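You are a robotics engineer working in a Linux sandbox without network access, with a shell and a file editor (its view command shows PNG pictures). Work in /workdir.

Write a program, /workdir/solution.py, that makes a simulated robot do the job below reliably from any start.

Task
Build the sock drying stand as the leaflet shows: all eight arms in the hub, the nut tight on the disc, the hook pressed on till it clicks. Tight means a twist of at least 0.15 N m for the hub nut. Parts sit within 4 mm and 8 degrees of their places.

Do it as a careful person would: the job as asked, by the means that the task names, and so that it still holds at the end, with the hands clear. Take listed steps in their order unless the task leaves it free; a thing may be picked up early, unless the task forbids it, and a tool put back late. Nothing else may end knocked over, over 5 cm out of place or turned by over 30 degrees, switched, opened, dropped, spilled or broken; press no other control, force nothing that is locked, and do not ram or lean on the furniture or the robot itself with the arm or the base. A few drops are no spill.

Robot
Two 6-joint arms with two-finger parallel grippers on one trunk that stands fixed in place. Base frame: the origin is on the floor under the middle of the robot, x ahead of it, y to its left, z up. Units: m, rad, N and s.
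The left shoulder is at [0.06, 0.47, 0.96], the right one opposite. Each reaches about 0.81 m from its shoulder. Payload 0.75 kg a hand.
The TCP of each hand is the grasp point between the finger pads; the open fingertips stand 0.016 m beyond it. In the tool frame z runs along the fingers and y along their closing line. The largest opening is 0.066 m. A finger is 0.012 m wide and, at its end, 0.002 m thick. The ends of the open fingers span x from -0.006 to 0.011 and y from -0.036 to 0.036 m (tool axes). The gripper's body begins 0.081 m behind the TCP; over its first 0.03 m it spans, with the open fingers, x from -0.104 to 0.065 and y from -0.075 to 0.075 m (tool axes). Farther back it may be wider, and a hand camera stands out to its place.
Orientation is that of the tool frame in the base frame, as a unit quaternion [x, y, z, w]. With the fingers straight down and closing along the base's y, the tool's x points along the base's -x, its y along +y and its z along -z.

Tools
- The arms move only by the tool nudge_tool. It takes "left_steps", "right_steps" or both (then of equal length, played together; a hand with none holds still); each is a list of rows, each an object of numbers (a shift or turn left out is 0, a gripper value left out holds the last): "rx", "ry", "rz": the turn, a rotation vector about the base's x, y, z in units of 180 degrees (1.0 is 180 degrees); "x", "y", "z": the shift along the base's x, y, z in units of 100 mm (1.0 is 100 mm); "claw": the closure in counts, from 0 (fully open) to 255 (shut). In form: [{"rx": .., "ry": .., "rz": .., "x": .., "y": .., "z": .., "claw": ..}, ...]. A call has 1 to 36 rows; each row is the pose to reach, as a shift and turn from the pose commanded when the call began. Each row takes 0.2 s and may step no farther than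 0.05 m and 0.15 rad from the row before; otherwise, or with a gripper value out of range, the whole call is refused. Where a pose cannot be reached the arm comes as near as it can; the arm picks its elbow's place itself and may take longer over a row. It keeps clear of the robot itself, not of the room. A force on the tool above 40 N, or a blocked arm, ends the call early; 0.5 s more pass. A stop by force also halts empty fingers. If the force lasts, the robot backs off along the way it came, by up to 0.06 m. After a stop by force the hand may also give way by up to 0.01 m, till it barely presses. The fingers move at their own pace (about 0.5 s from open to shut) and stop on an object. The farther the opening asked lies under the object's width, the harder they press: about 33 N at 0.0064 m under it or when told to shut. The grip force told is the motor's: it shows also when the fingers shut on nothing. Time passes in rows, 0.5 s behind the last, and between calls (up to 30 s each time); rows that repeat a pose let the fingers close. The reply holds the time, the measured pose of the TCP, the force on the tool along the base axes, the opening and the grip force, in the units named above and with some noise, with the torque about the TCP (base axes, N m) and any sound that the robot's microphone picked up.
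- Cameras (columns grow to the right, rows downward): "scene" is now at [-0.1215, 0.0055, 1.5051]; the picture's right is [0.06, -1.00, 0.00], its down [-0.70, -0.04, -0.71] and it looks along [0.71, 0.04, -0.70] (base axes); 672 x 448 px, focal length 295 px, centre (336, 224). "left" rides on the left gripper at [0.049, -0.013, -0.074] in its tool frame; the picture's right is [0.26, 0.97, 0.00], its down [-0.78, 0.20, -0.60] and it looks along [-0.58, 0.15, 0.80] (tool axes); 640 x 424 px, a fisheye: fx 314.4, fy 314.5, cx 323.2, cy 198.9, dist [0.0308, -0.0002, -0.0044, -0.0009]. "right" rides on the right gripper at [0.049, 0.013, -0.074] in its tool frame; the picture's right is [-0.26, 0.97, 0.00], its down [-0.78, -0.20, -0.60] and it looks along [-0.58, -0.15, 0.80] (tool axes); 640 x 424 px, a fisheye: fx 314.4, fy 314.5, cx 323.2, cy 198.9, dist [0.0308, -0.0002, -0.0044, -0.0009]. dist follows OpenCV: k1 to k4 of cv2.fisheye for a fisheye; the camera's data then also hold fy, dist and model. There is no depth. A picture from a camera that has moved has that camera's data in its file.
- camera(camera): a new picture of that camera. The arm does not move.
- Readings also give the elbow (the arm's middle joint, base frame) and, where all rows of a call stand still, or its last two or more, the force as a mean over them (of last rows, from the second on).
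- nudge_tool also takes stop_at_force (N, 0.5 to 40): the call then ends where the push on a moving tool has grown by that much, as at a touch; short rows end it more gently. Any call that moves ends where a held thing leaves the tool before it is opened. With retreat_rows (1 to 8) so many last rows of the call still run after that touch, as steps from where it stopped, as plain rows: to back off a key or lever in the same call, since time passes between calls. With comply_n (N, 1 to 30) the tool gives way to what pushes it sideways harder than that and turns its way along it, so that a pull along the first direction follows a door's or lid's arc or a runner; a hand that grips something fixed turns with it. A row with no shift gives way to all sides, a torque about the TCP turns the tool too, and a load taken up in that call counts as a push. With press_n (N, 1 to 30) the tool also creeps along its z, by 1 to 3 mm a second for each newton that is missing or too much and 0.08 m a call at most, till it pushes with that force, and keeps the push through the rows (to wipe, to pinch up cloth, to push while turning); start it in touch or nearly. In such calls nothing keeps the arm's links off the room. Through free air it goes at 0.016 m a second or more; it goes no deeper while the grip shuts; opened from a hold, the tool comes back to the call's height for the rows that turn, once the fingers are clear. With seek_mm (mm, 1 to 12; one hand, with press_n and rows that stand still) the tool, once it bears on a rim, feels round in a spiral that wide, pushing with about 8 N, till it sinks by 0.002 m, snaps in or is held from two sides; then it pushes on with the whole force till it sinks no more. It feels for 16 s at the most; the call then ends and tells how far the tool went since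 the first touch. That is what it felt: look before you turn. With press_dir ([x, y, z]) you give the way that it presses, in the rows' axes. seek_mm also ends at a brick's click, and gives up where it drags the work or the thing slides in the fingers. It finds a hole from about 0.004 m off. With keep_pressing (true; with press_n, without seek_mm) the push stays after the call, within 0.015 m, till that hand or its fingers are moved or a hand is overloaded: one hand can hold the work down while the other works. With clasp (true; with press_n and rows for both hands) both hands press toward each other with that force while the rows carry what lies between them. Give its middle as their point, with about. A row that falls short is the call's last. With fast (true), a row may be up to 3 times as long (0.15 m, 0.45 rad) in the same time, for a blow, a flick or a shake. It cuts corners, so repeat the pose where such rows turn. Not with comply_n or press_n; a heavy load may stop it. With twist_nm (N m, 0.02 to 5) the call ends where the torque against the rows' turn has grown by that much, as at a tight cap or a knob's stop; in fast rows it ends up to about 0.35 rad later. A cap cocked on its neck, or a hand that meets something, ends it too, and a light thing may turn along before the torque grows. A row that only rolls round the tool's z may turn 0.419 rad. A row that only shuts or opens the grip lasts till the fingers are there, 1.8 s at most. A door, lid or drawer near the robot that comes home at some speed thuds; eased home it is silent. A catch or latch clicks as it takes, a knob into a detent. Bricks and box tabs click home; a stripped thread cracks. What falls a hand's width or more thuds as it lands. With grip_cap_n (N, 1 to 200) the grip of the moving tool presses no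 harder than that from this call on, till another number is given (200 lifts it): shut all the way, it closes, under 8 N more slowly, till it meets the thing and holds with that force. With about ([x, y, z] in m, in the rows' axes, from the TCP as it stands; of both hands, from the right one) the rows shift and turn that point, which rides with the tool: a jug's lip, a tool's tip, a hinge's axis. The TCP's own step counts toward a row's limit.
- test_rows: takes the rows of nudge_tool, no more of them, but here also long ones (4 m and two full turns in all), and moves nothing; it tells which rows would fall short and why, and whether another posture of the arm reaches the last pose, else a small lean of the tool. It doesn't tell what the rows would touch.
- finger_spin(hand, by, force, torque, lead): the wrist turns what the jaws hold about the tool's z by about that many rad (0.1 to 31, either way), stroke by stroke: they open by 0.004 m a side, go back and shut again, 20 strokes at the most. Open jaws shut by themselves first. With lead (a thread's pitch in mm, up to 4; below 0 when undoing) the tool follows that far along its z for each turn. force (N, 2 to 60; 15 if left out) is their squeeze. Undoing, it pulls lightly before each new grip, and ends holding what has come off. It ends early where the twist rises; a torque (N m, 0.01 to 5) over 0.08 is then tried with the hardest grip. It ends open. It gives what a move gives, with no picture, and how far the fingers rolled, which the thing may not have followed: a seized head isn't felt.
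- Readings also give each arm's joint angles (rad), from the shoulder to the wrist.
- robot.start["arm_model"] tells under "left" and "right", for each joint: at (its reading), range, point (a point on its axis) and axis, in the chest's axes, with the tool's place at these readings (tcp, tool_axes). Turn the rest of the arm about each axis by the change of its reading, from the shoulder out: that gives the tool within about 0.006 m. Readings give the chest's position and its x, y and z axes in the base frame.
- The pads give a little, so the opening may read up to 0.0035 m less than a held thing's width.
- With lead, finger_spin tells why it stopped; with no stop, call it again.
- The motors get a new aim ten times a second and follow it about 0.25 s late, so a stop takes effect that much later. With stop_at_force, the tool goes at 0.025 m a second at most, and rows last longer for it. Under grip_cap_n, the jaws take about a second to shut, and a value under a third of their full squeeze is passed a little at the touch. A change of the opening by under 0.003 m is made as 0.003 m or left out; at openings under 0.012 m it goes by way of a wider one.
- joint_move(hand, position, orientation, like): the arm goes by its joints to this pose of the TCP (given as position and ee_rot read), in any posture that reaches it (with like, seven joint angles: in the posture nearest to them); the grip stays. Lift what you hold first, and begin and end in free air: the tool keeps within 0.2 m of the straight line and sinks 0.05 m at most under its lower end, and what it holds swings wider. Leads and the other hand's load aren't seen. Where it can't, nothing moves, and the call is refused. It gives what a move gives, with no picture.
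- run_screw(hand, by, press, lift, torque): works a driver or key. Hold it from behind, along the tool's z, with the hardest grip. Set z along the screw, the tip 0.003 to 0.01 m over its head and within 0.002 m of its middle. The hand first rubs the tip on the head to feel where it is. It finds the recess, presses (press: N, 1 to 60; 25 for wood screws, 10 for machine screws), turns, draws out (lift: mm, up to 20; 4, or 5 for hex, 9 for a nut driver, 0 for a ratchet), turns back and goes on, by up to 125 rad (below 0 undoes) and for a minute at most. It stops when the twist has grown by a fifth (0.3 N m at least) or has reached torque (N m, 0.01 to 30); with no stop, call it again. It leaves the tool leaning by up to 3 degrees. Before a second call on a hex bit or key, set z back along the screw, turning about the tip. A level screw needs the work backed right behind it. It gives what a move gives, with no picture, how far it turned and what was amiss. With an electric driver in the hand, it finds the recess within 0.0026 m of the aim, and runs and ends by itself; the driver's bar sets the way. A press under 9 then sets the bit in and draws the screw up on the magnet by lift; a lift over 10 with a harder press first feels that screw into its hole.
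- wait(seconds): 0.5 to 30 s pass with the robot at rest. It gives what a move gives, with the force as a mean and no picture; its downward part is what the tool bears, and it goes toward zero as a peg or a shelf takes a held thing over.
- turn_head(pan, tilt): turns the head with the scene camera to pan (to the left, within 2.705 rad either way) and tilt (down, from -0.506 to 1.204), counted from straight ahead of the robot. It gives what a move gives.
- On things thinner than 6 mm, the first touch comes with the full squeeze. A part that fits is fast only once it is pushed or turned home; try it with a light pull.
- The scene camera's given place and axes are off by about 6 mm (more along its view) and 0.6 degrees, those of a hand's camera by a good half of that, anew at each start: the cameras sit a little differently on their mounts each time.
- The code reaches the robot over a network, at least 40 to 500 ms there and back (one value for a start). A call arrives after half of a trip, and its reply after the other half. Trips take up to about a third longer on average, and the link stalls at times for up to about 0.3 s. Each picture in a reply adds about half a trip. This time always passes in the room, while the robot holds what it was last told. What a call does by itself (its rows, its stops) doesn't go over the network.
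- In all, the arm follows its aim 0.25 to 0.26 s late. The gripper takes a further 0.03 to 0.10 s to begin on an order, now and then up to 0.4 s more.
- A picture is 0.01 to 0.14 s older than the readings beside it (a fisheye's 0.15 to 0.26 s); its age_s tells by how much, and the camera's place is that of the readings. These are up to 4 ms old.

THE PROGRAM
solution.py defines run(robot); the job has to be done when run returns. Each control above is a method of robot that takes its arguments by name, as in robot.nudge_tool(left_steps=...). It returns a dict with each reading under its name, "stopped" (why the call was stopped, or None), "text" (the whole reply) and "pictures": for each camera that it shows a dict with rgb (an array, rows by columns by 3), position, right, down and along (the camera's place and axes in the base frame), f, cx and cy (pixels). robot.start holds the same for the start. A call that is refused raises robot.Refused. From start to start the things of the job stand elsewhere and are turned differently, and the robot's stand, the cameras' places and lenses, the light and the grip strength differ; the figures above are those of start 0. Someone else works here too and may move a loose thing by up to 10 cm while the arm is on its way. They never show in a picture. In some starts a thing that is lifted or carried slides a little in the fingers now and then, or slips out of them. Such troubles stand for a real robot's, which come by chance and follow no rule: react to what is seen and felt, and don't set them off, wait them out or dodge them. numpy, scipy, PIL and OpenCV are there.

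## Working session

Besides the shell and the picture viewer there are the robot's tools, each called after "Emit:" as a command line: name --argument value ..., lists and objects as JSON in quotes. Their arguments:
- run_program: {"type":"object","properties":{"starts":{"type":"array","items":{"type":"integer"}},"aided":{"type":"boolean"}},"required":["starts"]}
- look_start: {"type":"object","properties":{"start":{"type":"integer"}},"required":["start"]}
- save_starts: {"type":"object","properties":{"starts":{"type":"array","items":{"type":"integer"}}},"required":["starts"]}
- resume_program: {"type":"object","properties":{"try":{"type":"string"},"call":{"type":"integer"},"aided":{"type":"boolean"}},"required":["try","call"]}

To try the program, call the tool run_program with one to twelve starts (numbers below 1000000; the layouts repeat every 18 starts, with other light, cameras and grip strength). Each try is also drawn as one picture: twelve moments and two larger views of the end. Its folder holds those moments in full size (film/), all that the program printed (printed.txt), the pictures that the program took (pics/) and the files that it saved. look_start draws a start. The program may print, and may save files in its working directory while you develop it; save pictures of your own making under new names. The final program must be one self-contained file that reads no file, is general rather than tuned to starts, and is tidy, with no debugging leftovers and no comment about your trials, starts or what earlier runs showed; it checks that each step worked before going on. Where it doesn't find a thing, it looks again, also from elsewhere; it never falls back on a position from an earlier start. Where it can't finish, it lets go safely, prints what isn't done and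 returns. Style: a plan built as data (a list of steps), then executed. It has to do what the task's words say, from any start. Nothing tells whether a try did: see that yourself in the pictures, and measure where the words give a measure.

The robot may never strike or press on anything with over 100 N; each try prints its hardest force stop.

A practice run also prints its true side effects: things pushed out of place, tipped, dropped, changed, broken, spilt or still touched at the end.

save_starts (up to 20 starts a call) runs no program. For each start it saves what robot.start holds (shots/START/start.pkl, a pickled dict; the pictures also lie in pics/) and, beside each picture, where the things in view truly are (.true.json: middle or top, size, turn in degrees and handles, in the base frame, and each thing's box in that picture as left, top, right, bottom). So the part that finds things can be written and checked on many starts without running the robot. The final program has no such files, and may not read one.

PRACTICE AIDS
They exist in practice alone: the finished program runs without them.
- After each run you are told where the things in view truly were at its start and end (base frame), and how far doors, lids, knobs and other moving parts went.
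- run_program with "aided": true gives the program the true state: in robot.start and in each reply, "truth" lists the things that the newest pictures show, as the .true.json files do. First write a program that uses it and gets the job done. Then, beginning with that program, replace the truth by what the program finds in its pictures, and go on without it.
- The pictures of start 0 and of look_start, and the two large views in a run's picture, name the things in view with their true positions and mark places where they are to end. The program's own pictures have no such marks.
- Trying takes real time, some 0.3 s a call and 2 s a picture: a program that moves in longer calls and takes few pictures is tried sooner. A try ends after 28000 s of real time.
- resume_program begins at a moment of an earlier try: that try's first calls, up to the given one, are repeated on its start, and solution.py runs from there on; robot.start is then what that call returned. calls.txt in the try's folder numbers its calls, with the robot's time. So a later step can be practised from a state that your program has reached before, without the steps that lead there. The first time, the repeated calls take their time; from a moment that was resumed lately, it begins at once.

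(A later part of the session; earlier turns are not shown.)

View /workdir/runs/002_start2/pics/000_scene.png

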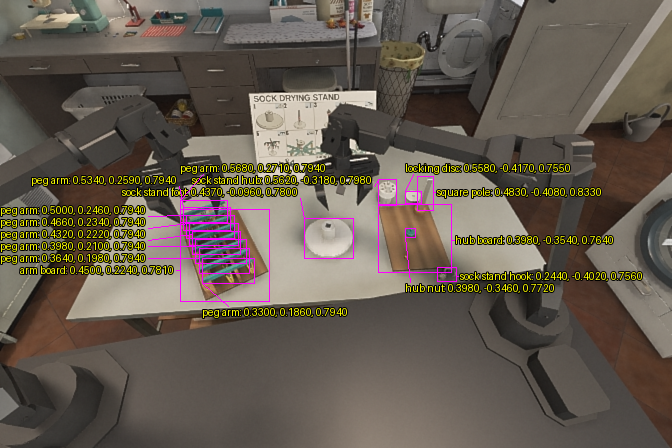

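View /workdir/shots/2/pics/000_right.png

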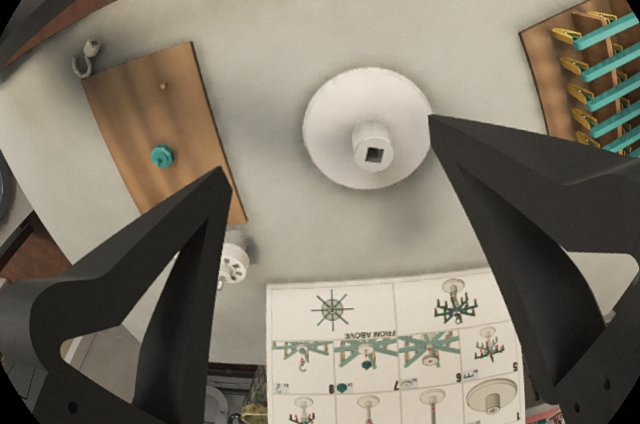

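View /workdir/shots/2/pics/000_left.png

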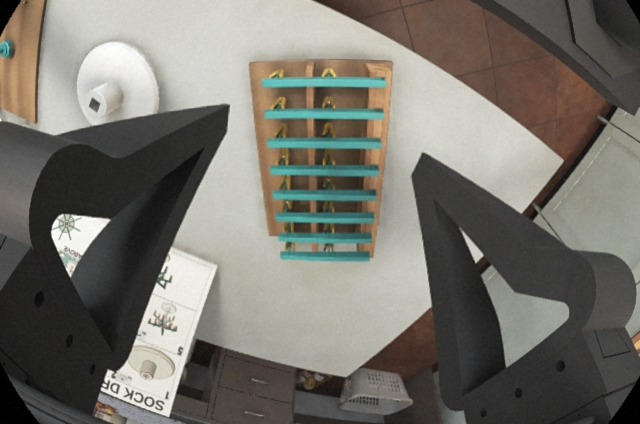

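```bash
mkdir -p /workdir/dev && cd /workdir && cat > dev/base0.py <<'EOF'
import numpy as np, cv2, pickle, time
from scipy.spatial.transform import Rotation as Rot, Slerp
np.set_printoptions(precision=4, suppress=True, linewidth=160)
def unit(v):
    v=np.asarray(v,float); return v/np.linalg.norm(v)
def frame(z, x):
    z=unit(z); x=np.asarray(x,float); x=unit(x-z*(x@z)); return np.column_stack([x,np.cross(z,x),z])
CAMP={'left':np.array([0.049,-0.013,-0.074]),'right':np.array([0.049,0.013,-0.074])}
CAMA={'left':unit([-0.58,0.15,0.80]),'right':unit([-0.58,-0.15,0.80])}
def tilted(az,tilt,roll=0):
    """az: heading of the fingers, tilt from straight down, roll about tool z (deg)"""
    R0=np.array([[-1,0,0],[0,1,0],[0,0,-1.]])
    return (Rot.from_euler('z',az,degrees=True)*Rot.from_euler('y',-tilt,degrees=True)).as_matrix()@R0@Rot.from_euler('z',roll,degrees=True).as_matrix()
class Bot:
    def __init__(s,robot):
        s.r=robot; s.last=robot.start; s.log=[]
        s.cmd={h:s.pose(h) for h in ('left','right')}
        s.rec('start',{},robot.start)
    def rec(s,name,kw,rep):
        s.log.append((name,kw,{k:v for k,v in rep.items()},{h:(p.copy(),R.copy()) for h,(p,R) in s.cmd.items()}))
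    def call(s,name,**kw):
        rep=getattr(s.r,name)(**kw)
        if 'left_position' in rep: s.last=rep
        s.rec(name,kw,rep)
        return rep
    def save(s):
        pickle.dump(s.log,open('log.pkl','wb'))
    def pose(s,h):
        return np.array(s.last[h+'_position']),Rot.from_quat(s.last[h+'_ee_rot']).as_matrix()
    def move(s,h,p=None,R=None,claw=None,step=0.03,turn=0.12,hold=0,**kw):
        p0,R0=s.cmd[h]
        p=p0 if p is None else np.asarray(p,float); R=R0 if R is None else R
        d=p-p0; w=Rot.from_matrix(R@R0.T).as_rotvec()
        n=max(1,int(np.ceil(max(np.linalg.norm(d)/step,np.linalg.norm(w)/turn))))
        rows=[]
        for i in list(range(1,n+1))+[n]*hold:
            r=dict(zip(('x','y','z','rx','ry','rz'),map(float,np.r_[d*10,w/np.pi]*i/n)))
            if claw is not None: r['claw']=claw
            rows.append(r)
        s.cmd[h]=(p,R)
        rep=s.call('nudge_tool',**{h+'_steps':rows},**kw)
        q,Q=s.pose(h)
        print(h,'t',rep['clock'],'cmd',p,'err mm',(q-p)*1e3,'deg',np.degrees(Rot.from_matrix(Q@R.T).as_rotvec()).round(1),'F',rep[h+'_ft_force'],'w',rep[h+'_gripper_width'],rep['stopped'],list(rep.get('pictures',{})))
        return rep
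    def pic(s,c):
        return s.call('camera',camera=c)
EOF
cat > dev/e1.py <<'EOF'
def run(robot):
    b=Bot(robot)
    try:
        print([m for m in dir(robot) if not m.startswith('_')])
        r=b.move('left',[0.3,0.5,1.05],tilted(0,0))
        print(r['text']); print(r.keys())
        b.move('right',[0.25,-0.55,1.05],tilted(0,0))
        r=b.pic('scene'); print(r['text']); print(r.keys()); print(r.get('truth'))
        b.move('right',[0.40,-0.25,1.05],tilted(10,0))
        b.move('right',[0.56,-0.08,0.93],tilted(10,25))
        b.pic('right')
        for p in ([0.63,-0.01,0.90],[0.63,-0.15,0.90],[0.60,-0.15,0.83],[0.60,-0.01,0.83]):
            b.move('right',p,tilted(15,30)); b.pic('right')
        r=b.call('test_rows',right_steps=[{'x':3.0}]); print(r)
    finally:
        b.save()
EOF
cat dev/base0.py dev/e1.py > solution.py
python3 -c "
import pickle,numpy as np
d=pickle.load(open('shots/2/start.pkl','rb'))['pictures']['scene']
for u,v in [(259,183),(380,175),(249,93),(377,90)]:
    r=d['along']+d['right']*(u-336)/d['f']+d['down']*(v-224)/d['f']
    for z in (0.75,0.95,1.0): print(u,v,d['position']+r*(z-d['position'][2])/r[2])
"
```

```text
259 183 [0.74851837 0.09894879 0.75      ]
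259 183 [0.51440949 0.06830633 0.95      ]
259 183 [0.45588227 0.06064571 1.        ]
380 175 [ 0.70510873 -0.35013342  0.75      ]
380 175 [ 0.48260205 -0.26074857  0.95      ]
380 175 [ 0.42697539 -0.23840235  1.        ]
249 93 [1.45720525 0.12695435 0.75      ]
249 93 [1.03368387 0.08882677 0.95      ]
249 93 [0.92780352 0.07929487 1.        ]
377 90 [ 1.36024417 -0.52939727  0.75      ]
377 90 [ 0.96263781 -0.39210013  0.95      ]
377 90 [ 0.86323623 -0.35777584  1.        ]
```

```bash
cd /workdir && sed -i 's/for p in .*/for p in ([0.58,-0.05,0.98],[0.62,-0.2,0.98],[0.61,-0.2,0.86],[0.6,-0.05,0.86]):/' dev/e1.py && sed -i 's/tilted(15,30)/tilted(15,40)/' dev/e1.py && cat dev/base0.py dev/e1.py > solution.py
```

```text
(no output)
```

Emit:
run_program --starts '[2]' --aided true

```text
start 2: the program ran to its end; ended at 20 s after 15 calls; force stops 0; side effects: none; picture: runs/003_start2/film.png
truly, at the start (base frame, m): sock stand foot middle [0.437, -0.096, 0.78], turned 158.0 degrees; square pole middle [0.483, -0.408, 0.833], turned -96.0 degrees; sock stand hub middle [0.562, -0.318, 0.798], turned -78.0 degrees; peg arm middle [0.33, 0.186, 0.794], turned -70.0 degrees; peg arm middle [0.364, 0.198, 0.794], turned -70.0 degrees; peg arm middle [0.398, 0.21, 0.794], turned -70.0 degrees; peg arm middle [0.432, 0.222, 0.794], turned -70.0 degrees; peg arm middle [0.466, 0.234, 0.794], turned -70.0 degrees; peg arm middle [0.5, 0.246, 0.794], turned -70.0 degrees; peg arm middle [0.534, 0.259, 0.794], turned -70.0 degrees; peg arm middle [0.568, 0.271, 0.794], turned -70.0 degrees; locking disc middle [0.558, -0.417, 0.755], turned -85.0 degrees; hub nut middle [0.398, -0.346, 0.772], turned 164.0 degrees; sock stand hook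 middle [0.244, -0.402, 0.756], turned 21.0 degrees; arm board middle [0.45, 0.224, 0.781], turned -70.0 degrees; hub board middle [0.398, -0.354, 0.764], turned -96.0 degrees
truly, at the end (base frame, m): sock stand foot middle [0.437, -0.096, 0.78], turned 158.0 degrees; square pole middle [0.483, -0.408, 0.833], turned -96.0 degrees; sock stand hub middle [0.562, -0.318, 0.798], turned -78.0 degrees; peg arm middle [0.33, 0.186, 0.794], turned -70.0 degrees; peg arm middle [0.364, 0.198, 0.794], turned -70.0 degrees; peg arm middle [0.398, 0.21, 0.794], turned -70.0 degrees; peg arm middle [0.432, 0.222, 0.794], turned -70.0 degrees; peg arm middle [0.466, 0.234, 0.794], turned -70.0 degrees; peg arm middle [0.5, 0.246, 0.794], turned -70.0 degrees; peg arm middle [0.534, 0.259, 0.794], turned -70.0 degrees; peg arm middle [0.568, 0.271, 0.794], turned -70.0 degrees; locking disc middle [0.558, -0.417, 0.755], turned -85.0 degrees; hub nut middle [0.398, -0.346, 0.772], turned 164.0 degrees; sock stand hook middle [0.244, -0.402, 0.756], turned 21.0 degrees; sock stand leaflet middle [0.792, -0.111, 0.882], turned -98.0 degrees; arm board middle [0.45, 0.224, 0.781], turned -70.0 degrees
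 the last pose from here)', 'right hand would fall short': 'row 1 (row 1: joint 2 at its end (1 is at the shoulder); short by 0.251 m and 0.0 rad; no clear posture reaches the last pose from here)', 'truth': [{'name': 'sock stand foot', 'centre': [0.437, -0.096, 0.78], 'size': [0.147, 0.147, 0.061], 'yaw': 158.0, 'tilt': 0, 'foot_top_z': [0.75, 0.811]}, {'name': 'square pole', 'centre': [0.483, -0.408, 0.833], 'size': [0.016, 0.016, 0.15], 'yaw': -96.0, 'tilt': 0, 'foot_top_z': [0.758, 0.908]}, {'name': 'sock stand hub', 'centre': [0.562, -0.318, 0.798], 'size': [0.058, 0.058, 0.097], 'yaw': -78.0, 'tilt': 0, 'foot_top_z': [0.75, 0.847]}, {'name': 'peg arm', 'centre': [0.33, 0.186, 0.794], 'size': [0.132, 0.008, 0.064], 'yaw': -70.0, 'tilt': 0, 'foot_top_z': [0.762, 0.826]}, {'name': 'peg arm', 'centre': [0.364, 0.198, 0.794], 'size': [0.132, 0.008, 0.064], 'yaw': -70.0, 'tilt': 0, 'foot_top_z': [0.762, 0.826]}, {'name': 'peg arm', 'centre': [0.398, 0.21, 0.794], 'size': [0.132, 0.008, 0.064], 'yaw': -70.0, 'tilt': 0, 'foot_top_z': [0.762, 0.826]}, {'name': 'peg arm', 'centre': [0.432, 0.222, 0.794], 'size': [0.132, 0.008, 0.064], 'yaw': -70.0, 'tilt': 0, 'foot_top_z': [0.762, 0.826]}, {'name': 'peg arm', 'centre': [0.466, 0.234, 0.794], 'size': [0.132, 0.008, 0.064], 'yaw': -70.0, 'tilt': 0, 'foot_top_z': [0.762, 0.826]}, {'name': 'peg arm', 'centre': [0.5, 0.246, 0.794], 'size': [0.132, 0.008, 0.064], 'yaw': -70.0, 'tilt': 0, 'foot_top_z': [0.762, 0.826]}, {'name': 'peg arm', 'centre': [0.534, 0.259, 0.794], 'size': [0.132, 0.008, 0.064], 'yaw': -70.0, 'tilt': 0, 'foot_top_z': [0.762, 0.826]}, {'name': 'peg arm', 'centre': [0.568, 0.271, 0.794], 'size': [0.132, 0.008, 0.064], 'yaw': -70.0, 'tilt': 0, 'foot_top_z': [0.762, 0.826]}, {'name': 'locking disc', 'centre': [0.558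, -0.417, 0.755], 'size': [0.054, 0.054, 0.01], 'yaw': -85.0, 'tilt': 0, 'foot_top_z': [0.75, 0.76]}, {'name': 'hub nut', 'centre': [0.398, -0.346, 0.772], 'size': [0.031, 0.031, 0.029], 'yaw': 164.0, 'tilt': 0, 'foot_top_z': [0.758, 0.787]}, {'name': 'sock stand hook', 'centre': [0.244, -0.402, 0.756], 'size': [0.037, 0.018, 0.062], 'yaw': 21.0, 'tilt': 98, 'foot_top_z': [0.742, 0.77]}, {'name': 'sock stand leaflet', 'centre': [0.792, -0.111, 0.882], 'size': [0.42, 0.193, 0.265], 'yaw': -98.0, 'tilt': 0, 'foot_top_z': [0.75, 1.015]}, {'name': 'arm board', 'centre': [0.45, 0.224, 0.781], 'size': [0.18, 0.28, 0.062], 'yaw': -70.0, 'tilt': 0, 'foot_top_z': [0.75, 0.812]}], 'pictures': {}}
```

```bash
cd /workdir && ls runs/003_start2 runs/003_start2/pics; cut -c1-420 runs/003_start2/printed.txt; cat runs/003_start2/calls.txt | cut -c1-200
```

```text
runs/003_start2:
calls.txt
film
film.png
log.pkl
pics
printed.txt
solution.py

runs/003_start2/pics:
000_left.json
000_left.png
000_right.json
000_right.png
000_scene.json
000_scene.png
004_scene.json
004_scene.png
008_right.json
008_right.png
010_right.json
010_right.png
012_right.json
012_right.png
015_right.json
015_right.png
017_right.json
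017_right.png
['Refused', 'start']
left t 2.8 cmd [0.3  0.5  1.05] err mm [-0.9 -0.6  6.1] deg [-0.7 -0.1  0.2] F [1.3, 0.0, 2.0] w 0.066 None []
clock: 2.8
left_position: [0.2991, 0.4994, 1.0561]
left_ee_rot: [-0.002, 1.0, -0.006, 0.001]
left_ft_force: [1.3, 0.0, 2.0]
left_wrist_torque: [0.05, 0.12, 0.1]
left_gripper_width: 0.066
left_grip_force: 0.0
left_joint angles: [-0.133, -0.389, 0.0, 1.976, 0.012, 1.557, -0.129]
left_elbow: [0.002, 0.4619, 1.2599]
right_position: [0.3333, -0.1152, 1.0147]
right_ee_rot: [-0.003, 1.0, -0.01, -0.008]
right_ft_force: [-2.3, -2.7, -0.9]
right_wrist_torque: [0.08, -0.07, -0.04]
right_gripper_width: 0.066
right_grip_force: 0.1
right_joint angles: [0.915, 0.33, 0.0, 1.274, 0.0, 1.564, 0.908]
right_elbow: [0.1541, -0.348, 1.225]
left joints allow a turn about the tool's z of: [2.793, -3.142]
chest position: [-0.0002, 0.0002, 0.96]
chest axes: [[1.0, 0.0, 0.0], [0.0, 1.0, 0.0], [0.0, 0.0, 1.0]]
head pan, tilt: [-0.195, 0.864]
dict_keys(['stopped', 'text', 'clock', 'left_position', 'left_ee_rot', 'left_ft_force', 'left_wrist_torque', 'left_gripper_width', 'left_grip_force', 'left_joint angles', 'left_elbow', 'right_position', 'right_ee_rot', 'right_ft_force', 'right_wrist_torque', 'right_gripper_width', 'right_grip_force', 'right_joint angles', 'right_elbow', "left joints allow a turn about the tool's z of", 'chest position', 'chest axes',
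right t 6.7 cmd [ 0.25 -0.55  1.05] err mm [-2.1  3.9  3.6] deg [1.3 0.2 0.2] F [-3.7, 2.7, -3.7] w 0.066 None []
taken
dict_keys(['stopped', 'text', 'taken', 'truth', 'pictures'])
[{'name': 'sock stand foot', 'centre': [0.437, -0.096, 0.78], 'size': [0.147, 0.147, 0.061], 'yaw': 158.0, 'tilt': 0, 'foot_top_z': [0.75, 0.811]}, {'name': 'square pole', 'centre': [0.483, -0.408, 0.833], 'size': [0.016, 0.016, 0.15], 'yaw': -96.0, 'tilt': 0, 'foot_top_z': [0.758, 0.908]}, {'name': 'sock stand hub', 'centre': [0.562, -0.318, 0.798], 'size': [0.058, 0.058, 0.097], 'yaw': -78.0, 'tilt': 0, 'foot_top_z
right t 9.9 cmd [ 0.4  -0.25  1.05] err mm [-1.3 -2.2  0.9] deg [0.4 0.4 0.1] F [-6.9, -4.6, -3.4] w 0.066 None []
right t 12.4 cmd [ 0.56 -0.08  0.93] err mm [-3.8 -5.2 -5.2] deg [-0.   1.1  0.4] F [-10.2, -9.2, -1.3] w 0.066 None []
right t 13.8 cmd [ 0.58 -0.05  0.98] err mm [ -1.8  -3.7 -26.3] deg [-1.6  2.3  0.7] F [1.7, -0.2, -3.2] w 0.066 None []
right t 15.9 cmd [ 0.62 -0.2   0.98] err mm [ -0.2   0.6 -14.6] deg [-0.   1.6  0.3] F [10.7, 6.3, 0.8] w 0.066 None []
right t 17.7 cmd [ 0.61 -0.2   0.86] err mm [ 0.2 -3.3  3.5] deg [0.5 0.2 0.4] F [2.0, -0.7, 3.1] w 0.066 None []
right t 19.8 cmd [ 0.6  -0.05  0.86] err mm [-3.8 -2.3 -4.8] deg [-0.2  0.7  0.8] F [-9.5, -9.9, 1.4] w 0.066 None []
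{'stopped': None, 'text': 'right hand would fall short: row 1 (row 1: joint 2 at its end (1 is at the shoulder); short by 0.251 m and 0.0 rad; no clear posture reaches the last pose from here)', 'right hand would fall short': 'row 1 (row 1: joint 2 at its end (1 is at the shoulder); short by 0.251 m and 0.0 rad; no clear posture reaches the last pose from here)', 'truth': [{'name': 'sock stand foot', 'centre': [0.437
1 2.8 s nudge_tool
2 6.7 s nudge_tool
3 6.8 s camera
4 9.9 s nudge_tool
5 12.4 s nudge_tool
6 12.5 s camera
7 13.8 s nudge_tool
8 13.9 s camera
9 15.9 s nudge_tool
10 16.0 s camera
11 17.7 s nudge_tool
12 17.8 s camera
13 19.8 s nudge_tool
14 19.9 s camera
15 20.1 s test_rows
```

View /workdir/runs/003_start2/film.png

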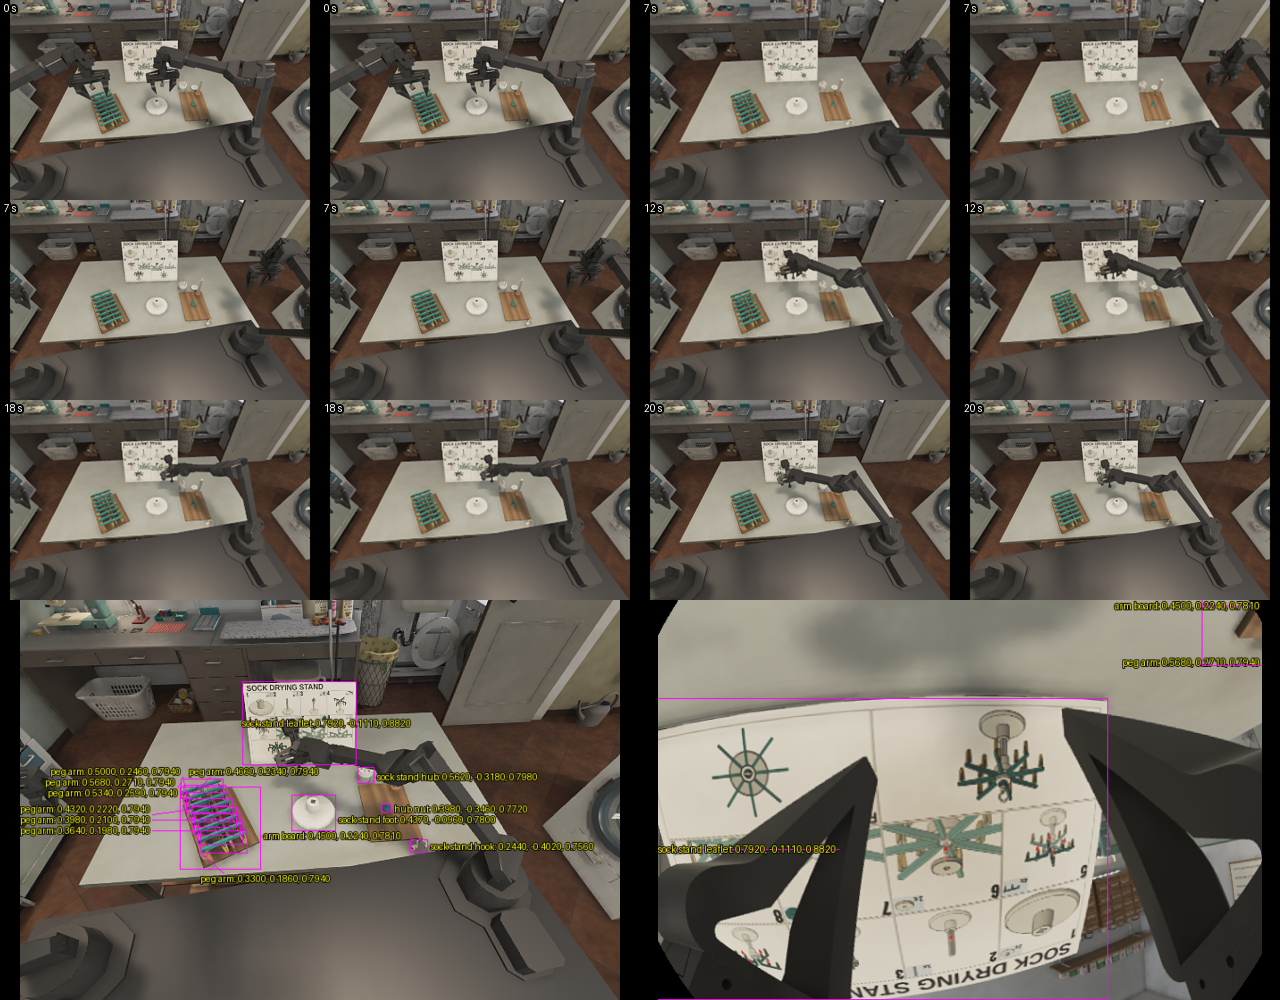

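```bash
cd /workdir && python3 -c "
from PIL import Image
M=Image.new('RGB',(1600,1060))
for i,n in enumerate(['010','012','017','015']):
    M.paste(Image.open(f'runs/003_start2/pics/{n}_right.png').rotate(180).resize((800,530),Image.LANCZOS),(800*(i%2),530*(i//2)))
M.save('/tmp/m.png')"
```

```text
(no output)
```

View /tmp/m.png

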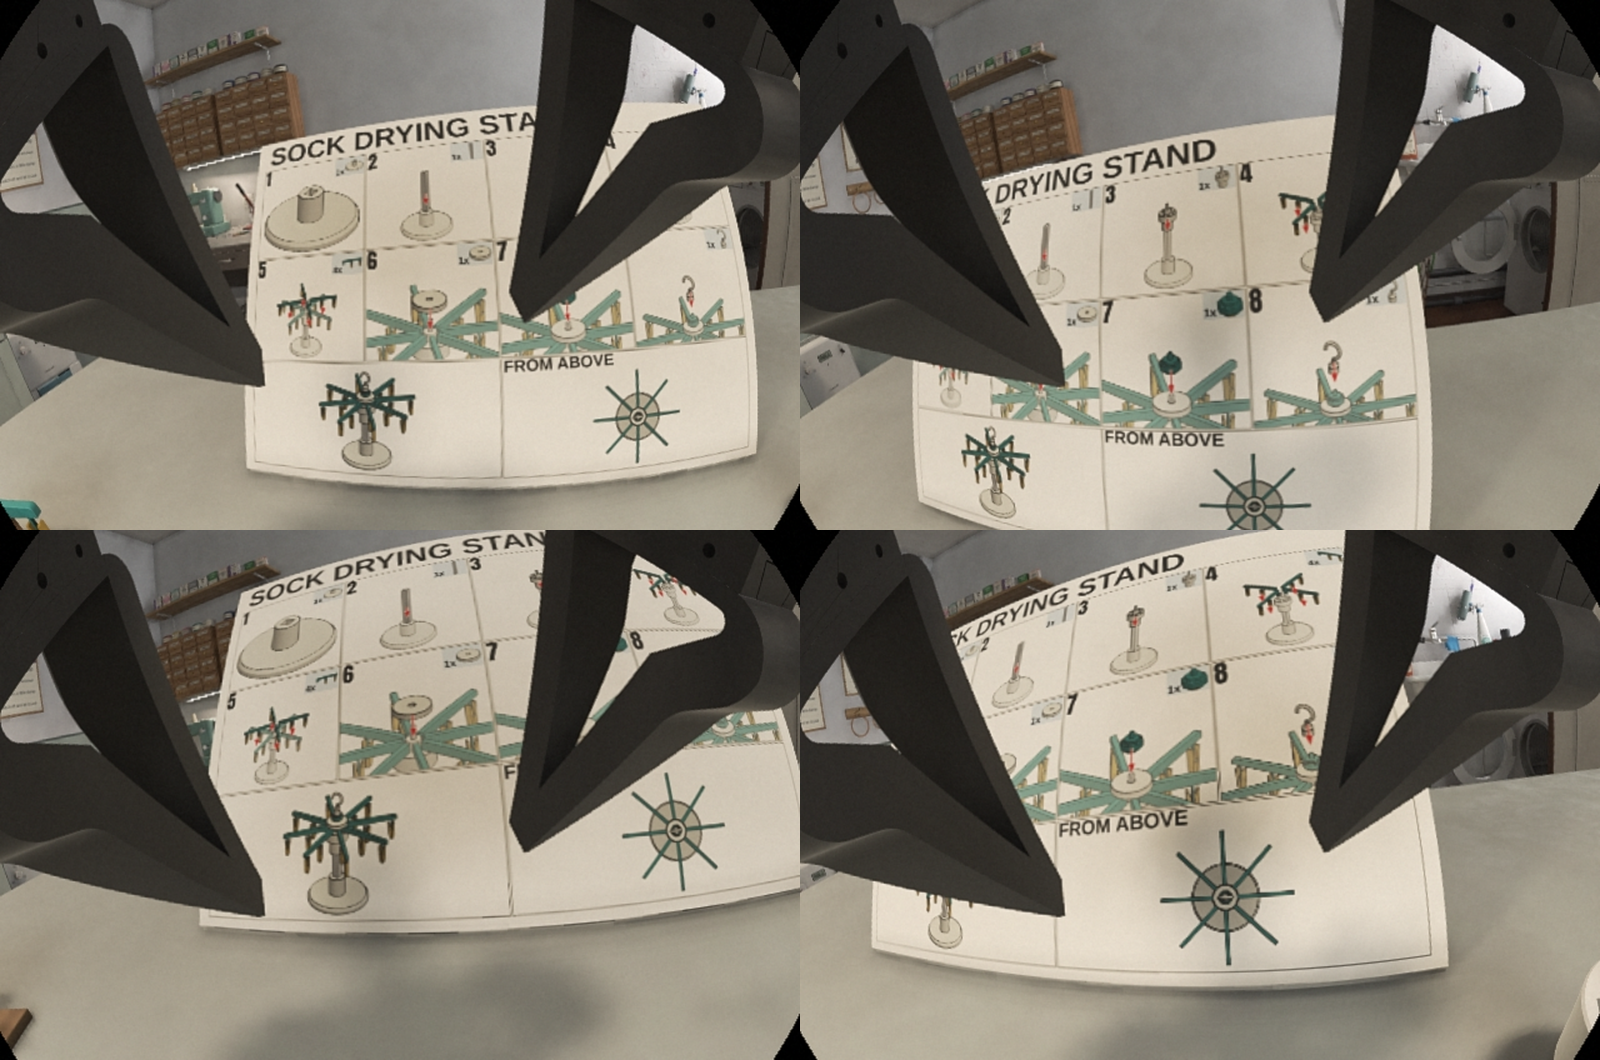

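```bash
cd /workdir && cat > /tmp/k.py <<'EOF'
import pickle,numpy as np
from scipy.spatial.transform import Rotation as Rot
np.set_printoptions(precision=4,suppress=True,linewidth=150)
for s in (0,5):
  m=pickle.load(open(f'shots/{s}/start.pkl','rb'))['arm_model']
  for h in m:
    a=m[h]; P=np.array(a['point']+[a['tcp']]); A=np.array(a['axis']); T=np.array(a['tool_axes']).T
    for j in range(7):
        if j==2: continue
        R=Rot.from_rotvec(-a['at'][j]*A[j]/np.linalg.norm(A[j])).as_matrix()
        P[j+1:]=(P[j+1:]-P[j])@R.T+P[j]; A[j+1:]=A[j+1:]@R.T; T=R@T
    print(h);print(np.c_[P[:7],A]);print(P[7]);print(T)
EOF
python3 /tmp/k.py
```

```text
left
[[ 0.06    0.47   -0.048   0.      0.     -1.    ]
 [ 0.06    0.47    0.      0.      1.      0.    ]
 [ 0.06    0.47    0.      0.      0.      0.    ]
 [ 0.1195  0.47    0.3     0.      1.      0.    ]
 [ 0.1195  0.47    0.5     0.0001  0.     -1.    ]
 [ 0.1194  0.47    0.6     0.      1.     -0.0001]
 [ 0.1195  0.47    0.7047 -0.      0.     -1.    ]]
[0.1193 0.47   0.7998]
[[ 1.      0.0008 -0.0008]
 [-0.0008  1.     -0.    ]
 [ 0.0007  0.0001  1.    ]]
right
[[ 0.06   -0.47   -0.0481  0.      0.      1.    ]
 [ 0.06   -0.47    0.     -0.0001  1.      0.    ]
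 [ 0.06   -0.47    0.      0.      0.      0.    ]
 [ 0.1195 -0.47    0.3    -0.0001  1.     -0.    ]
 [ 0.1195 -0.4699  0.5    -0.     -0.      1.    ]
 [ 0.1196 -0.47    0.6    -0.0001  1.      0.    ]
 [ 0.1196 -0.47    0.7048 -0.0001 -0.0001  1.    ]]
[ 0.1194 -0.47    0.7997]
[[ 1.     -0.0008 -0.0009]
 [ 0.0008  1.     -0.0001]
 [ 0.0009  0.      1.    ]]
left
[[ 0.06    0.47   -0.0481  0.      0.     -1.    ]
 [ 0.06    0.47    0.     -0.0001  1.      0.    ]
 [ 0.06    0.47    0.      0.      0.      0.    ]
 [ 0.1196  0.47    0.3    -0.0001  1.      0.    ]
 [ 0.1196  0.47    0.5    -0.     -0.     -1.    ]
 [ 0.1196  0.47    0.6    -0.0001  1.     -0.    ]
 [ 0.1196  0.47    0.7047  0.0001 -0.     -1.    ]]
[0.1195 0.47   0.7997]
[[ 1.      0.0008 -0.0009]
 [-0.0007  1.      0.    ]
 [ 0.0009 -0.      1.    ]]
right
[[ 0.06   -0.47   -0.048   0.      0.      1.    ]
 [ 0.06   -0.47    0.     -0.      1.      0.    ]
 [ 0.06   -0.47    0.      0.      0.      0.    ]
 [ 0.1196 -0.47    0.3    -0.      1.     -0.    ]
 [ 0.1195 -0.4699  0.5    -0.      0.      1.    ]
 [ 0.1195 -0.47    0.6    -0.0001  1.      0.    ]
 [ 0.1195 -0.47    0.7047 -0.0001 -0.0001  1.    ]]
[ 0.1194 -0.47    0.7998]
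[[ 1.     -0.0009 -0.0009]
 [ 0.0009  1.     -0.0001]
 [ 0.0009 -0.      1.    ]]
```

```bash
cd /workdir && cat >> dev/base0.py <<'EOF'
SH={'left':np.array([0.06,0.47,0.96]),'right':np.array([0.06,-0.47,0.96])}
def heading(h,p): return np.degrees(np.arctan2(p[1]-SH[h][1],p[0]-SH[h][0]))
def view(b,h,target,R,d,via=0.06):
    p=np.array(target)-R@(CAMP[h]+CAMA[h]*d)
    if via:
        p0,R0=b.cmd[h]
        z=max(p0[2],p[2])+via
        b.move(h,[p0[0],p0[1],z]); b.move(h,[p[0],p[1],z],R)
    b.move(h,p,R,hold=1); return b.pic(h)
EOF
cat > dev/e2.py <<'EOF'
def run(robot):
    b=Bot(robot)
    try:
        b.move('left',[0.3,0.5,1.03],tilted(0,0))
        b.move('right',b.cmd['right'][0]*[1,1,0]+[0,0,1.02])
        b.move('right',[0.28,-0.5,1.02],tilted(0,0))
        T={}
        for t in b.pic('scene')['truth']: T.setdefault(t['name'],[]).append(t)
        top=lambda n,i=0: np.array(T[n][i]['centre'][:2]+[T[n][i]['foot_top_z'][1]])
        lying=T['sock stand hub'][0]['tilt']>45
        for n,tl in ([('sock stand hub',[(0,0),(0,-35),(90,0),(180,0),(-90,0)]),('sock stand hook',[(0,0),(0,-30),(90,0),(160,0),(-90,0)]),('locking disc',[(0,0),(0,-20)])] if lying else
                 [('square pole',[(0,0),(0,40)]),('sock stand hub',[(0,-20),(0,0),(0,40)]),('hub nut',[(0,-30),(0,0),(0,30)]),('locking disc',[(0,-30),(0,0),(0,30)])]):
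            p=top(n); az=heading('right',p)
            b.move('right',b.cmd['right'][0]*[1,1,0]+[0,0,0.96])
            for k,(da,t) in enumerate(tl):
                if da<0: b.move('right',R=tilted(az,0))
                view(b,'right',p-[0,0,0.01],tilted(az+min(da,165),t),0.135,via=0.001 if k==0 else 0.03)
            b.move('right',b.cmd['right'][0]*[1,1,0]+[0,0,0.96],tilted(az,0))
        if not lying:
            b.move('right',[0.28,-0.5,1.02],tilted(0,0))
            p=top('sock stand foot'); az=heading('left',p)
            view(b,'left',p,tilted(az,0),0.2,via=0.001)
            view(b,'left',p,tilted(az,0),0.13,via=0)
            view(b,'left',p,tilted(az,40),0.15,via=0)
            p=top('peg arm'); az=heading('left',p)
            view(b,'left',p,tilted(0,0),0.14)
            view(b,'left',p,tilted(0,-30),0.14,via=0)
            view(b,'left',p,tilted(90,0),0.15,via=0.02)
            view(b,'left',p,tilted(0,0),0.15,via=0.02)
            view(b,'left',p,tilted(-90,0),0.15,via=0.02)
    finally:
        b.save()
EOF
cat dev/base0.py dev/e2.py > solution.py
```

```text
(no output)
```

Emit:
run_program --starts '[17,11]' --aided true

```text
start 17: the program ran to its end; ended at 102 s after 83 calls; force stops 0; side effects: none; picture: runs/004_start17/film.png
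truly, at the start (base frame, m): sock stand foot middle [0.448, 0.078, 0.777], turned -37.0 degrees; square pole middle [0.506, -0.307, 0.83], turned -86.0 degrees; sock stand hub middle [0.448, -0.194, 0.803], turned -51.0 degrees; peg arm middle [0.282, 0.406, 0.791], turned -94.0 degrees; peg arm middle [0.318, 0.403, 0.791], turned -94.0 degrees; peg arm middle [0.354, 0.401, 0.791], turned -94.0 degrees; peg arm middle [0.389, 0.398, 0.791], turned -94.0 degrees; peg arm middle [0.425, 0.395, 0.791], turned -94.0 degrees; peg arm middle [0.461, 0.393, 0.791], turned -94.0 degrees; peg arm middle [0.497, 0.39, 0.791], turned -94.0 degrees; peg arm middle [0.533, 0.388, 0.791], turned -94.0 degrees; locking disc middle [0.293, -0.324, 0.76], turned 159.0 degrees; hub nut middle [0.249, -0.19, 0.761], turned -161.0 degrees; sock stand hook middle [0.398, -0.282, 0.761], turned 127.0 degrees; arm board middle [0.407, 0.392, 0.778], turned -94.0 degrees; hub board middle [0.413, -0.269, 0.761], turned -86.0 degrees
truly, at the end (base frame, m): sock stand foot middle [0.448, 0.078, 0.777], turned -37.0 degrees; square pole middle [0.506, -0.307, 0.83], turned -86.0 degrees; sock stand hub middle [0.448, -0.194, 0.803], turned -51.0 degrees; peg arm middle [0.282, 0.406, 0.791], turned -94.0 degrees; peg arm middle [0.318, 0.403, 0.791], turned -94.0 degrees; peg arm middle [0.354, 0.401, 0.791], turned -94.0 degrees; peg arm middle [0.389, 0.398, 0.791], turned -94.0 degrees; peg arm middle [0.425, 0.395, 0.791], turned -94.0 degrees; peg arm middle [0.461, 0.393, 0.791], turned -94.0 degrees; peg arm middle [0.497, 0.39, 0.791], turned -94.0 degrees; peg arm middle [0.533, 0.388, 0.791], turned -94.0 degrees; locking disc middle [0.293, -0.324, 0.76], turned 159.0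 degrees; hub nut middle [0.249, -0.19, 0.761], turned -161.0 degrees; sock stand hook middle [0.398, -0.282, 0.761], turned 127.0 degrees; arm board middle [0.407, 0.392, 0.778], turned -94.0 degrees; hub board middle [0.413, -0.269, 0.761], turned -86.0 degrees
0.2] F [-3.1, 1.8, -5.4] w 0.0659 None []
left t 70.4 cmd [0.3   0.5   1.031] err mm [ 2.5  0.3 -0.2] deg [-0.1  0.1  0. ] F [3.8, -1.3, 0.6] w 0.0659 None []
left t 73.8 cmd [0.3887 0.1137 1.031 ] err mm [ 0.3715  3.3068 -4.8   ] deg [0.2 0.4 0.6] F [-8.9, 8.2, -4.3] w 0.0659 None []
left t 75.8 cmd [0.3887 0.1137 0.8941] err mm [1.4715 2.8068 1.1119] deg [-0.4 -0.2  0.6] F [2.0, -1.7, 3.0] w 0.0659 None []
left t 77.5 cmd [0.4248 0.0922 0.8381] err mm [-6.1718  6.1875 -4.7572] deg [0.4 0.6 0.1] F [-8.6, 6.8, 1.1] w 0.0659 None []
left t 79.9 cmd [0.3999 0.1131 0.8188] err mm [ -0.6054   5.3317 -10.6319] deg [ 0.5  1.2 -0. ] F [4.7, -5.2, -4.3] w 0.0659 None []
left t 81.3 cmd [0.3999 0.1131 0.9211] err mm [  -2.5054    5.7317 -100.5617] deg [ 0.6  1.2 -0.3] F [3.0, -2.8, -5.0] w 0.0659 None []
left t 82.2 cmd [0.2498 0.398  0.9211] err mm [ 146.8447 -278.7884  -97.3617] deg [-16.1 -36.8 -43.3] F [4.0, -5.1, -5.0] w 0.0659 None []
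left t 83.5 cmd [0.2498 0.398  0.8611] err mm [ 146.4447 -283.3884  -78.2617] deg [-17.3 -38.8 -42.8] F [-5.4, 6.4, 15.2] w 0.0659 None []
left t 85.3 cmd [0.2731 0.398  0.8721] err mm [ 120.1939 -284.3884  -92.3847] deg [-30.2 -61.4 -37.1] F [-11.6, 6.3, 14.3] w 0.0659 None []
left t 86.7 cmd [0.2731 0.398  0.8921] err mm [ 123.3939 -275.8884 -109.2847] deg [-29.1 -60.3 -37.5] F [3.5, -4.1, -5.5] w 0.0659 None []
left t 87.8 cmd [0.2915 0.368  0.8921] err mm [ 107.5876 -242.8521 -109.6847] deg [  14.2  -41.3 -125.8] F [2.6, -0.4, -2.5] w 0.0659 None []
left t 89.9 cmd [0.2915 0.368  0.8691] err mm [ 114.6876 -251.6521  -88.1661] deg [  13.9  -42.8 -125.7] F [-9.4, 10.7, 18.9] w 0.0658 None []
left t 91.1 cmd [0.2915 0.368  0.8891] err mm [ 112.7876 -247.6521 -105.8661] deg [  14.7  -41.9 -125.3] F [3.9, -5.5, -4.7] w 0.0659 None []
left t 95.0 cmd [0.244  0.3965 0.8891] err mm [ 108.4479 -248.0876  -98.9661] deg [ -44.   -14.2 -124.2] F [-6.5, 5.3, 2.2] w 0.0659 None []
left t 96.1 cmd [0.244  0.3965 0.8691] err mm [ 108.6479 -248.6876  -90.9661] deg [ -44.4  -14.7 -124.6] F [-7.2, 8.1, 12.6] w 0.0653 None []
left t 97.3 cmd [0.244  0.3965 0.8891] err mm [ 106.5479 -246.4876 -107.5661] deg [ -44.9  -13.  -124.1] F [-1.2, 1.7, -4.2] w 0.0659 None []
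left t 100.6 cmd [0.2725 0.444  0.8891] err mm [ 105.1124 -255.9479  -98.5661] deg [ -20.7   40.8 -111.8] F [-9.8, 8.2, 2.1] w 0.0659 None []
left t 101.7 cmd [0.2725 0.444  0.8691] err mm [ 104.7124 -255.1479  -97.5661] deg [ -20.7   41.  -111.8] F [-9.2, 7.3, 2.7] w 0.0659 None []

start 11: the program ran to its end; ended at 99 s after 60 calls; force stops 0; side effects: none; picture: runs/004_start11/film.png
truly, at the start (base frame, m): sock stand foot middle [0.486, 0.056, 0.769], turned 100.0 degrees; square pole middle [0.511, -0.359, 0.822], turned -88.0 degrees; sock stand hub middle [0.3, -0.486, 0.768], turned 165.0 degrees; peg arm middle [0.323, 0.284, 0.783], turned -81.0 degrees; peg arm middle [0.359, 0.29, 0.783], turned -81.0 degrees; peg arm middle [0.394, 0.295, 0.783], turned -81.0 degrees; peg arm middle [0.43, 0.301, 0.783], turned -81.0 degrees; peg arm middle [0.465, 0.307, 0.783], turned -81.0 degrees; peg arm middle [0.501, 0.313, 0.783], turned -81.0 degrees; peg arm middle [0.536, 0.319, 0.783], turned -81.0 degrees; peg arm middle [0.572, 0.325, 0.783], turned -81.0 degrees; locking disc middle [0.413, -0.279, 0.752], turned 35.0 degrees; hub nut middle [0.595, -0.289, 0.753], turned -44.0 degrees; sock stand hook middle [0.294, -0.29, 0.753], turned 3.0 degrees; arm board middle [0.448, 0.3, 0.77], turned -81.0 degrees; hub board middle [0.419, -0.317, 0.753], turned -88.0 degrees
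truly, at the end (base frame, m): sock stand foot middle [0.486, 0.056, 0.769], turned 100.0 degrees; square pole middle [0.511, -0.359, 0.822], turned -88.0 degrees; sock stand hub middle [0.3, -0.486, 0.768], turned 165.0 degrees; peg arm middle [0.323, 0.284, 0.783], turned -81.0 degrees; peg arm middle [0.359, 0.29, 0.783], turned -81.0 degrees; peg arm middle [0.394, 0.295, 0.783], turned -81.0 degrees; peg arm middle [0.43, 0.301, 0.783], turned -81.0 degrees; peg arm middle [0.465, 0.307, 0.783], turned -81.0 degrees; peg arm middle [0.501, 0.313, 0.783], turned -81.0 degrees; peg arm middle [0.536, 0.319, 0.783], turned -81.0 degrees; peg arm middle [0.572, 0.325, 0.783], turned -81.0 degrees; locking disc middle [0.413, -0.279, 0.752], turned 35.0 degrees; hub nut middle [0.595, -0.289, 0.753], turned -44.0 degrees; sock stand hook middle [0.294, -0.29, 0.753], turned 3.0 degrees; hub board middle [0.419, -0.317, 0.753], turned -88.0 degrees; arm board middle [0.448, 0.3, 0.77], turned -81.0 degrees
ght t 59.0 cmd [ 0.2829 -0.2894  0.8312] err mm [-5.9289 -2.1447  1.6321] deg [ 0.4  1.3 -0.4] F [-1.0, 0.0, -3.5] w 0.066 None []
right t 62.6 cmd [ 0.3061 -0.3177  0.8312] err mm [-1.4354  0.5852  5.7321] deg [-1.   2.4  0.1] F [4.9, 4.2, -2.7] w 0.066 None []
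right t 64.0 cmd [ 0.3061 -0.3177  0.7911] err mm [-0.5354  0.3852  7.7406] deg [-0.4  1.6  0.1] F [0.4, 1.6, 2.7] w 0.066 None []
right t 65.5 cmd [ 0.3061 -0.3177  0.8211] err mm [-5.9354 -3.3148 -0.0594] deg [-1.1  2.9  0.1] F [-1.0, 1.1, -4.4] w 0.066 None []
right t 68.5 cmd [ 0.3242 -0.2881  0.8211] err mm [-3.9662 -4.1347  7.2406] deg [-2.2  1.2 -0.7] F [-3.9, -3.9, 0.6] w 0.066 None []
right t 69.9 cmd [ 0.3242 -0.2881  0.7911] err mm [-1.1662 -1.1347  8.7406] deg [-1.6  0.7 -0.3] F [1.6, 0.7, 3.2] w 0.066 None []
right t 75.8 cmd [ 0.3242 -0.2881  0.7911] err mm [-1.9662 -0.9347  4.5406] deg [0.7 1.1 0.2] F [4.5, 2.3, -2.5] w 0.066 None []
right t 77.2 cmd [ 0.3242 -0.2881  0.8211] err mm [-5.5662 -3.5347  1.6406] deg [ 0.4  1.7 -0. ] F [0.0, 0.4, -4.2] w 0.066 None []
right t 80.8 cmd [ 0.2819 -0.2623  0.8211] err mm [-0.9646 -1.9852  4.4406] deg [-0.7 -0.6  0.1] F [4.5, 3.4, -2.8] w 0.066 None []
right t 82.2 cmd [ 0.2819 -0.2623  0.7911] err mm [-0.3646 -1.0852  9.7406] deg [-0.1 -1.2  0.2] F [1.1, 0.6, 3.3] w 0.066 None []
right t 86.1 cmd [ 0.2819 -0.2623  0.96  ] err mm [-3.6646 -0.3852  0.4   ] deg [ 0.1  1.4 -0.4] F [-1.2, 0.7, -4.0] w 0.066 None []
right t 87.1 cmd [ 0.2819 -0.2623  0.96  ] err mm [-3.9646 -0.5852  0.5   ] deg [ 0.1  1.4 -0.2] F [-0.1, 0.6, -4.6] w 0.066 None []
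right t 88.1 cmd [ 0.2819 -0.2623  0.961 ] err mm [-3.9646 -0.5852  0.9   ] deg [ 0.1  1.5 -0.1] F [-0.2, 1.0, -5.4] w 0.066 None []
right t 89.7 cmd [ 0.3837 -0.2866  0.961 ] err mm [-5.237   1.3776  2.8   ] deg [ 1.1  0.8 -0.2] F [-7.0, -3.7, -2.7] w 0.066 None []
right t 91.8 cmd [ 0.3837 -0.2866  0.7811] err mm [-0.337  -2.2224  6.1406] deg [1.4 0.  0.1] F [1.1, 1.6, 3.0] w 0.066 None []
right t 93.4 cmd [ 0.3837 -0.2866  0.819 ] err mm [-6.537  -5.1224 -4.0413] deg [0.7 1.6 0.1] F [0.2, -0.8, -4.5] w 0.066 None []
right t 94.8 cmd [ 0.3955 -0.2802  0.819 ] err mm [-4.2388 -2.3081  4.6587] deg [ 1.3  0.6 -0.2] F [-6.7, -3.5, 0.3] w 0.066 None []
right t 96.2 cmd [ 0.3955 -0.2802  0.789 ] err mm [-0.4388 -0.4081  7.9587] deg [ 1.4  0.2 -0.3] F [-0.9, 0.0, 2.1] w 0.066 None []
right t 98.6 cmd [ 0.3955 -0.2802  0.96  ] err mm [-2.5388 -2.7081 -2.6   ] deg [0.4 2.  0.1] F [0.4, 0.0, -4.7] w 0.066 None []
```

```bash
cd /workdir && python3 -c "
import pickle
L=pickle.load(open('runs/004_start17/log.pkl','rb'))
for i,(n,kw,r,c) in enumerate(L):
    if n=='nudge_tool':
        ex=[l for l in r['text'].split('\n') if not l.startswith(('left_','right_','chest','head','clock')) and 'allow' not in l]
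        if ex or 78<r['clock']<84: print(i,r['clock'],r['left_joint angles'],r['right_joint angles'],str(ex)[:330])
" | head -12; python3 -c "
from PIL import Image
import glob
fs=sorted(glob.glob('runs/004_start17/pics/*_right.png'))[1:]+sorted(glob.glob('runs/004_start17/pics/*_left.png'))[1:4]
print(fs)
M=Image.new('RGB',(1600,960))
for i,f in enumerate(fs[:15]):
    M.paste(Image.open(f).crop((163,40,483,360)).rotate(180),(320*(i%5),320*(i//5)))
M.save('/tmp/m.png')"
```

```text
26 33.9 [-0.126, -0.372, 0.0, 2.046, 0.002, 1.47, -0.126] [0.628, 0.166, 0.0, 2.258, 0.356, 0.026, -0.346] ["right hand out of reach, approached as far as the arm can: row 2 (row 2: the arm can't take that pose from this posture; short by 0.007 m and 0.0 rad)"]
28 35.1 [-0.126, -0.372, 0.0, 2.046, 0.002, 1.47, -0.126] [0.628, 0.166, 0.0, 2.258, 0.414, 0.026, -0.403] ["right hand out of reach, approached as far as the arm can: row 1 (row 1: the arm can't take that pose from this posture; short by 0.018 m and 0.105 rad)"]
32 40.2 [-0.126, -0.372, 0.0, 2.046, 0.002, 1.47, -0.126] [0.979, 0.22, 0.0, 2.309, 0.044, 0.44, -0.031] ["right hand out of reach, approached as far as the arm can: row 3 (row 3: the arm would meet the robot's body; short by 0.005 m and 0.0 rad)"]
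35 43.5 [-0.126, -0.372, 0.0, 2.046, 0.002, 1.47, -0.126] [0.991, 0.026, 0.0, 2.658, -0.084, -0.147, 0.094] ["right hand out of reach, approached as far as the arm can: row 5 (row 5: the arm would meet the robot's body; short by 0.004 m and 0.087 rad)"]
36 44.4 [-0.126, -0.372, 0.0, 2.046, 0.002, 1.47, -0.126] [0.991, 0.026, 0.0, 2.658, -0.075, -0.148, 0.087] ["right hand out of reach, approached as far as the arm can: row 1 (row 1: the arm would meet the robot's body; short by 0.021 m and 0.0 rad)"]
40 48.4 [-0.126, -0.372, 0.0, 2.046, 0.002, 1.47, -0.126] [1.0, 0.168, 0.0, 2.93, 0.003, -1.075, -0.002] ["right hand out of reach, approached as far as the arm can: row 1 (row 1: the arm would meet the robot's body; short by 0.024 m and 0.0 rad)"]
53 63.9 [-0.126, -0.372, 0.0, 2.046, 0.002, 1.47, -0.126] [0.604, -0.562, 0.0, 2.894, -0.209, 0.033, 0.237] ["right hand out of reach, approached as far as the arm can: row 3 (row 3: the arm can't take that pose from this posture; short by 0.004 m and 0.122 rad)"]
64 79.9 [0.803, 0.449, 0.0, 2.051, -0.042, -0.033, 0.054] [-0.126, -0.569, 0.0, 2.0, 0.056, 1.471, -0.131] []
66 81.3 [0.806, 0.412, 0.0, 2.054, -0.014, 0.0, 0.026] [-0.126, -0.569, 0.0, 2.0, 0.056, 1.471, -0.131] ["left hand out of reach, approached as far as the arm can: row 1 (row 1: the arm can't take that pose from this posture; short by 0.011 m and 0.0 rad)"]
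67 82.2 [0.806, 0.403, 0.0, 2.063, 0.007, -0.007, 0.01] [-0.126, -0.569, 0.0, 2.0, 0.056, 1.471, -0.131] ["left hand out of reach, approached as far as the arm can: row 1 (row 1: the arm can't take that pose from this posture; short by 0.025 m and 0.087 rad)"]
68 83.5 [0.813, 0.525, 0.0, 2.073, 0.007, -0.178, 0.021] [-0.126, -0.567, 0.0, 2.0, 0.056, 1.471, -0.131] []
70 85.3 [0.792, 0.527, 0.0, 2.032, -0.798, -0.093, 0.848] [-0.126, -0.567, 0.0, 2.0, 0.056, 1.471, -0.131] ["left hand out of reach, approached as far as the arm can: row 2 (row 2: the arm can't take that pose from this posture; short by 0.007 m and 0.122 rad)"]
['runs/004_start17/pics/011_right.png', 'runs/004_start17/pics/016_right.png', 'runs/004_start17/pics/023_right.png', 'runs/004_start17/pics/028_right.png', 'runs/004_start17/pics/032_right.png', 'runs/004_start17/pics/040_right.png', 'runs/004_start17/pics/044_right.png', 'runs/004_start17/pics/049_right.png', 'runs/004_start17/pics/056_right.png', 'runs/004_start17/pics/061_right.png', 'runs/004_start17/pics/066_right.png', 'runs/004_start17/pics/074_left.png', 'runs/004_start17/pics/076_left.png', 'runs/004_start17/pics/079_left.png']
```

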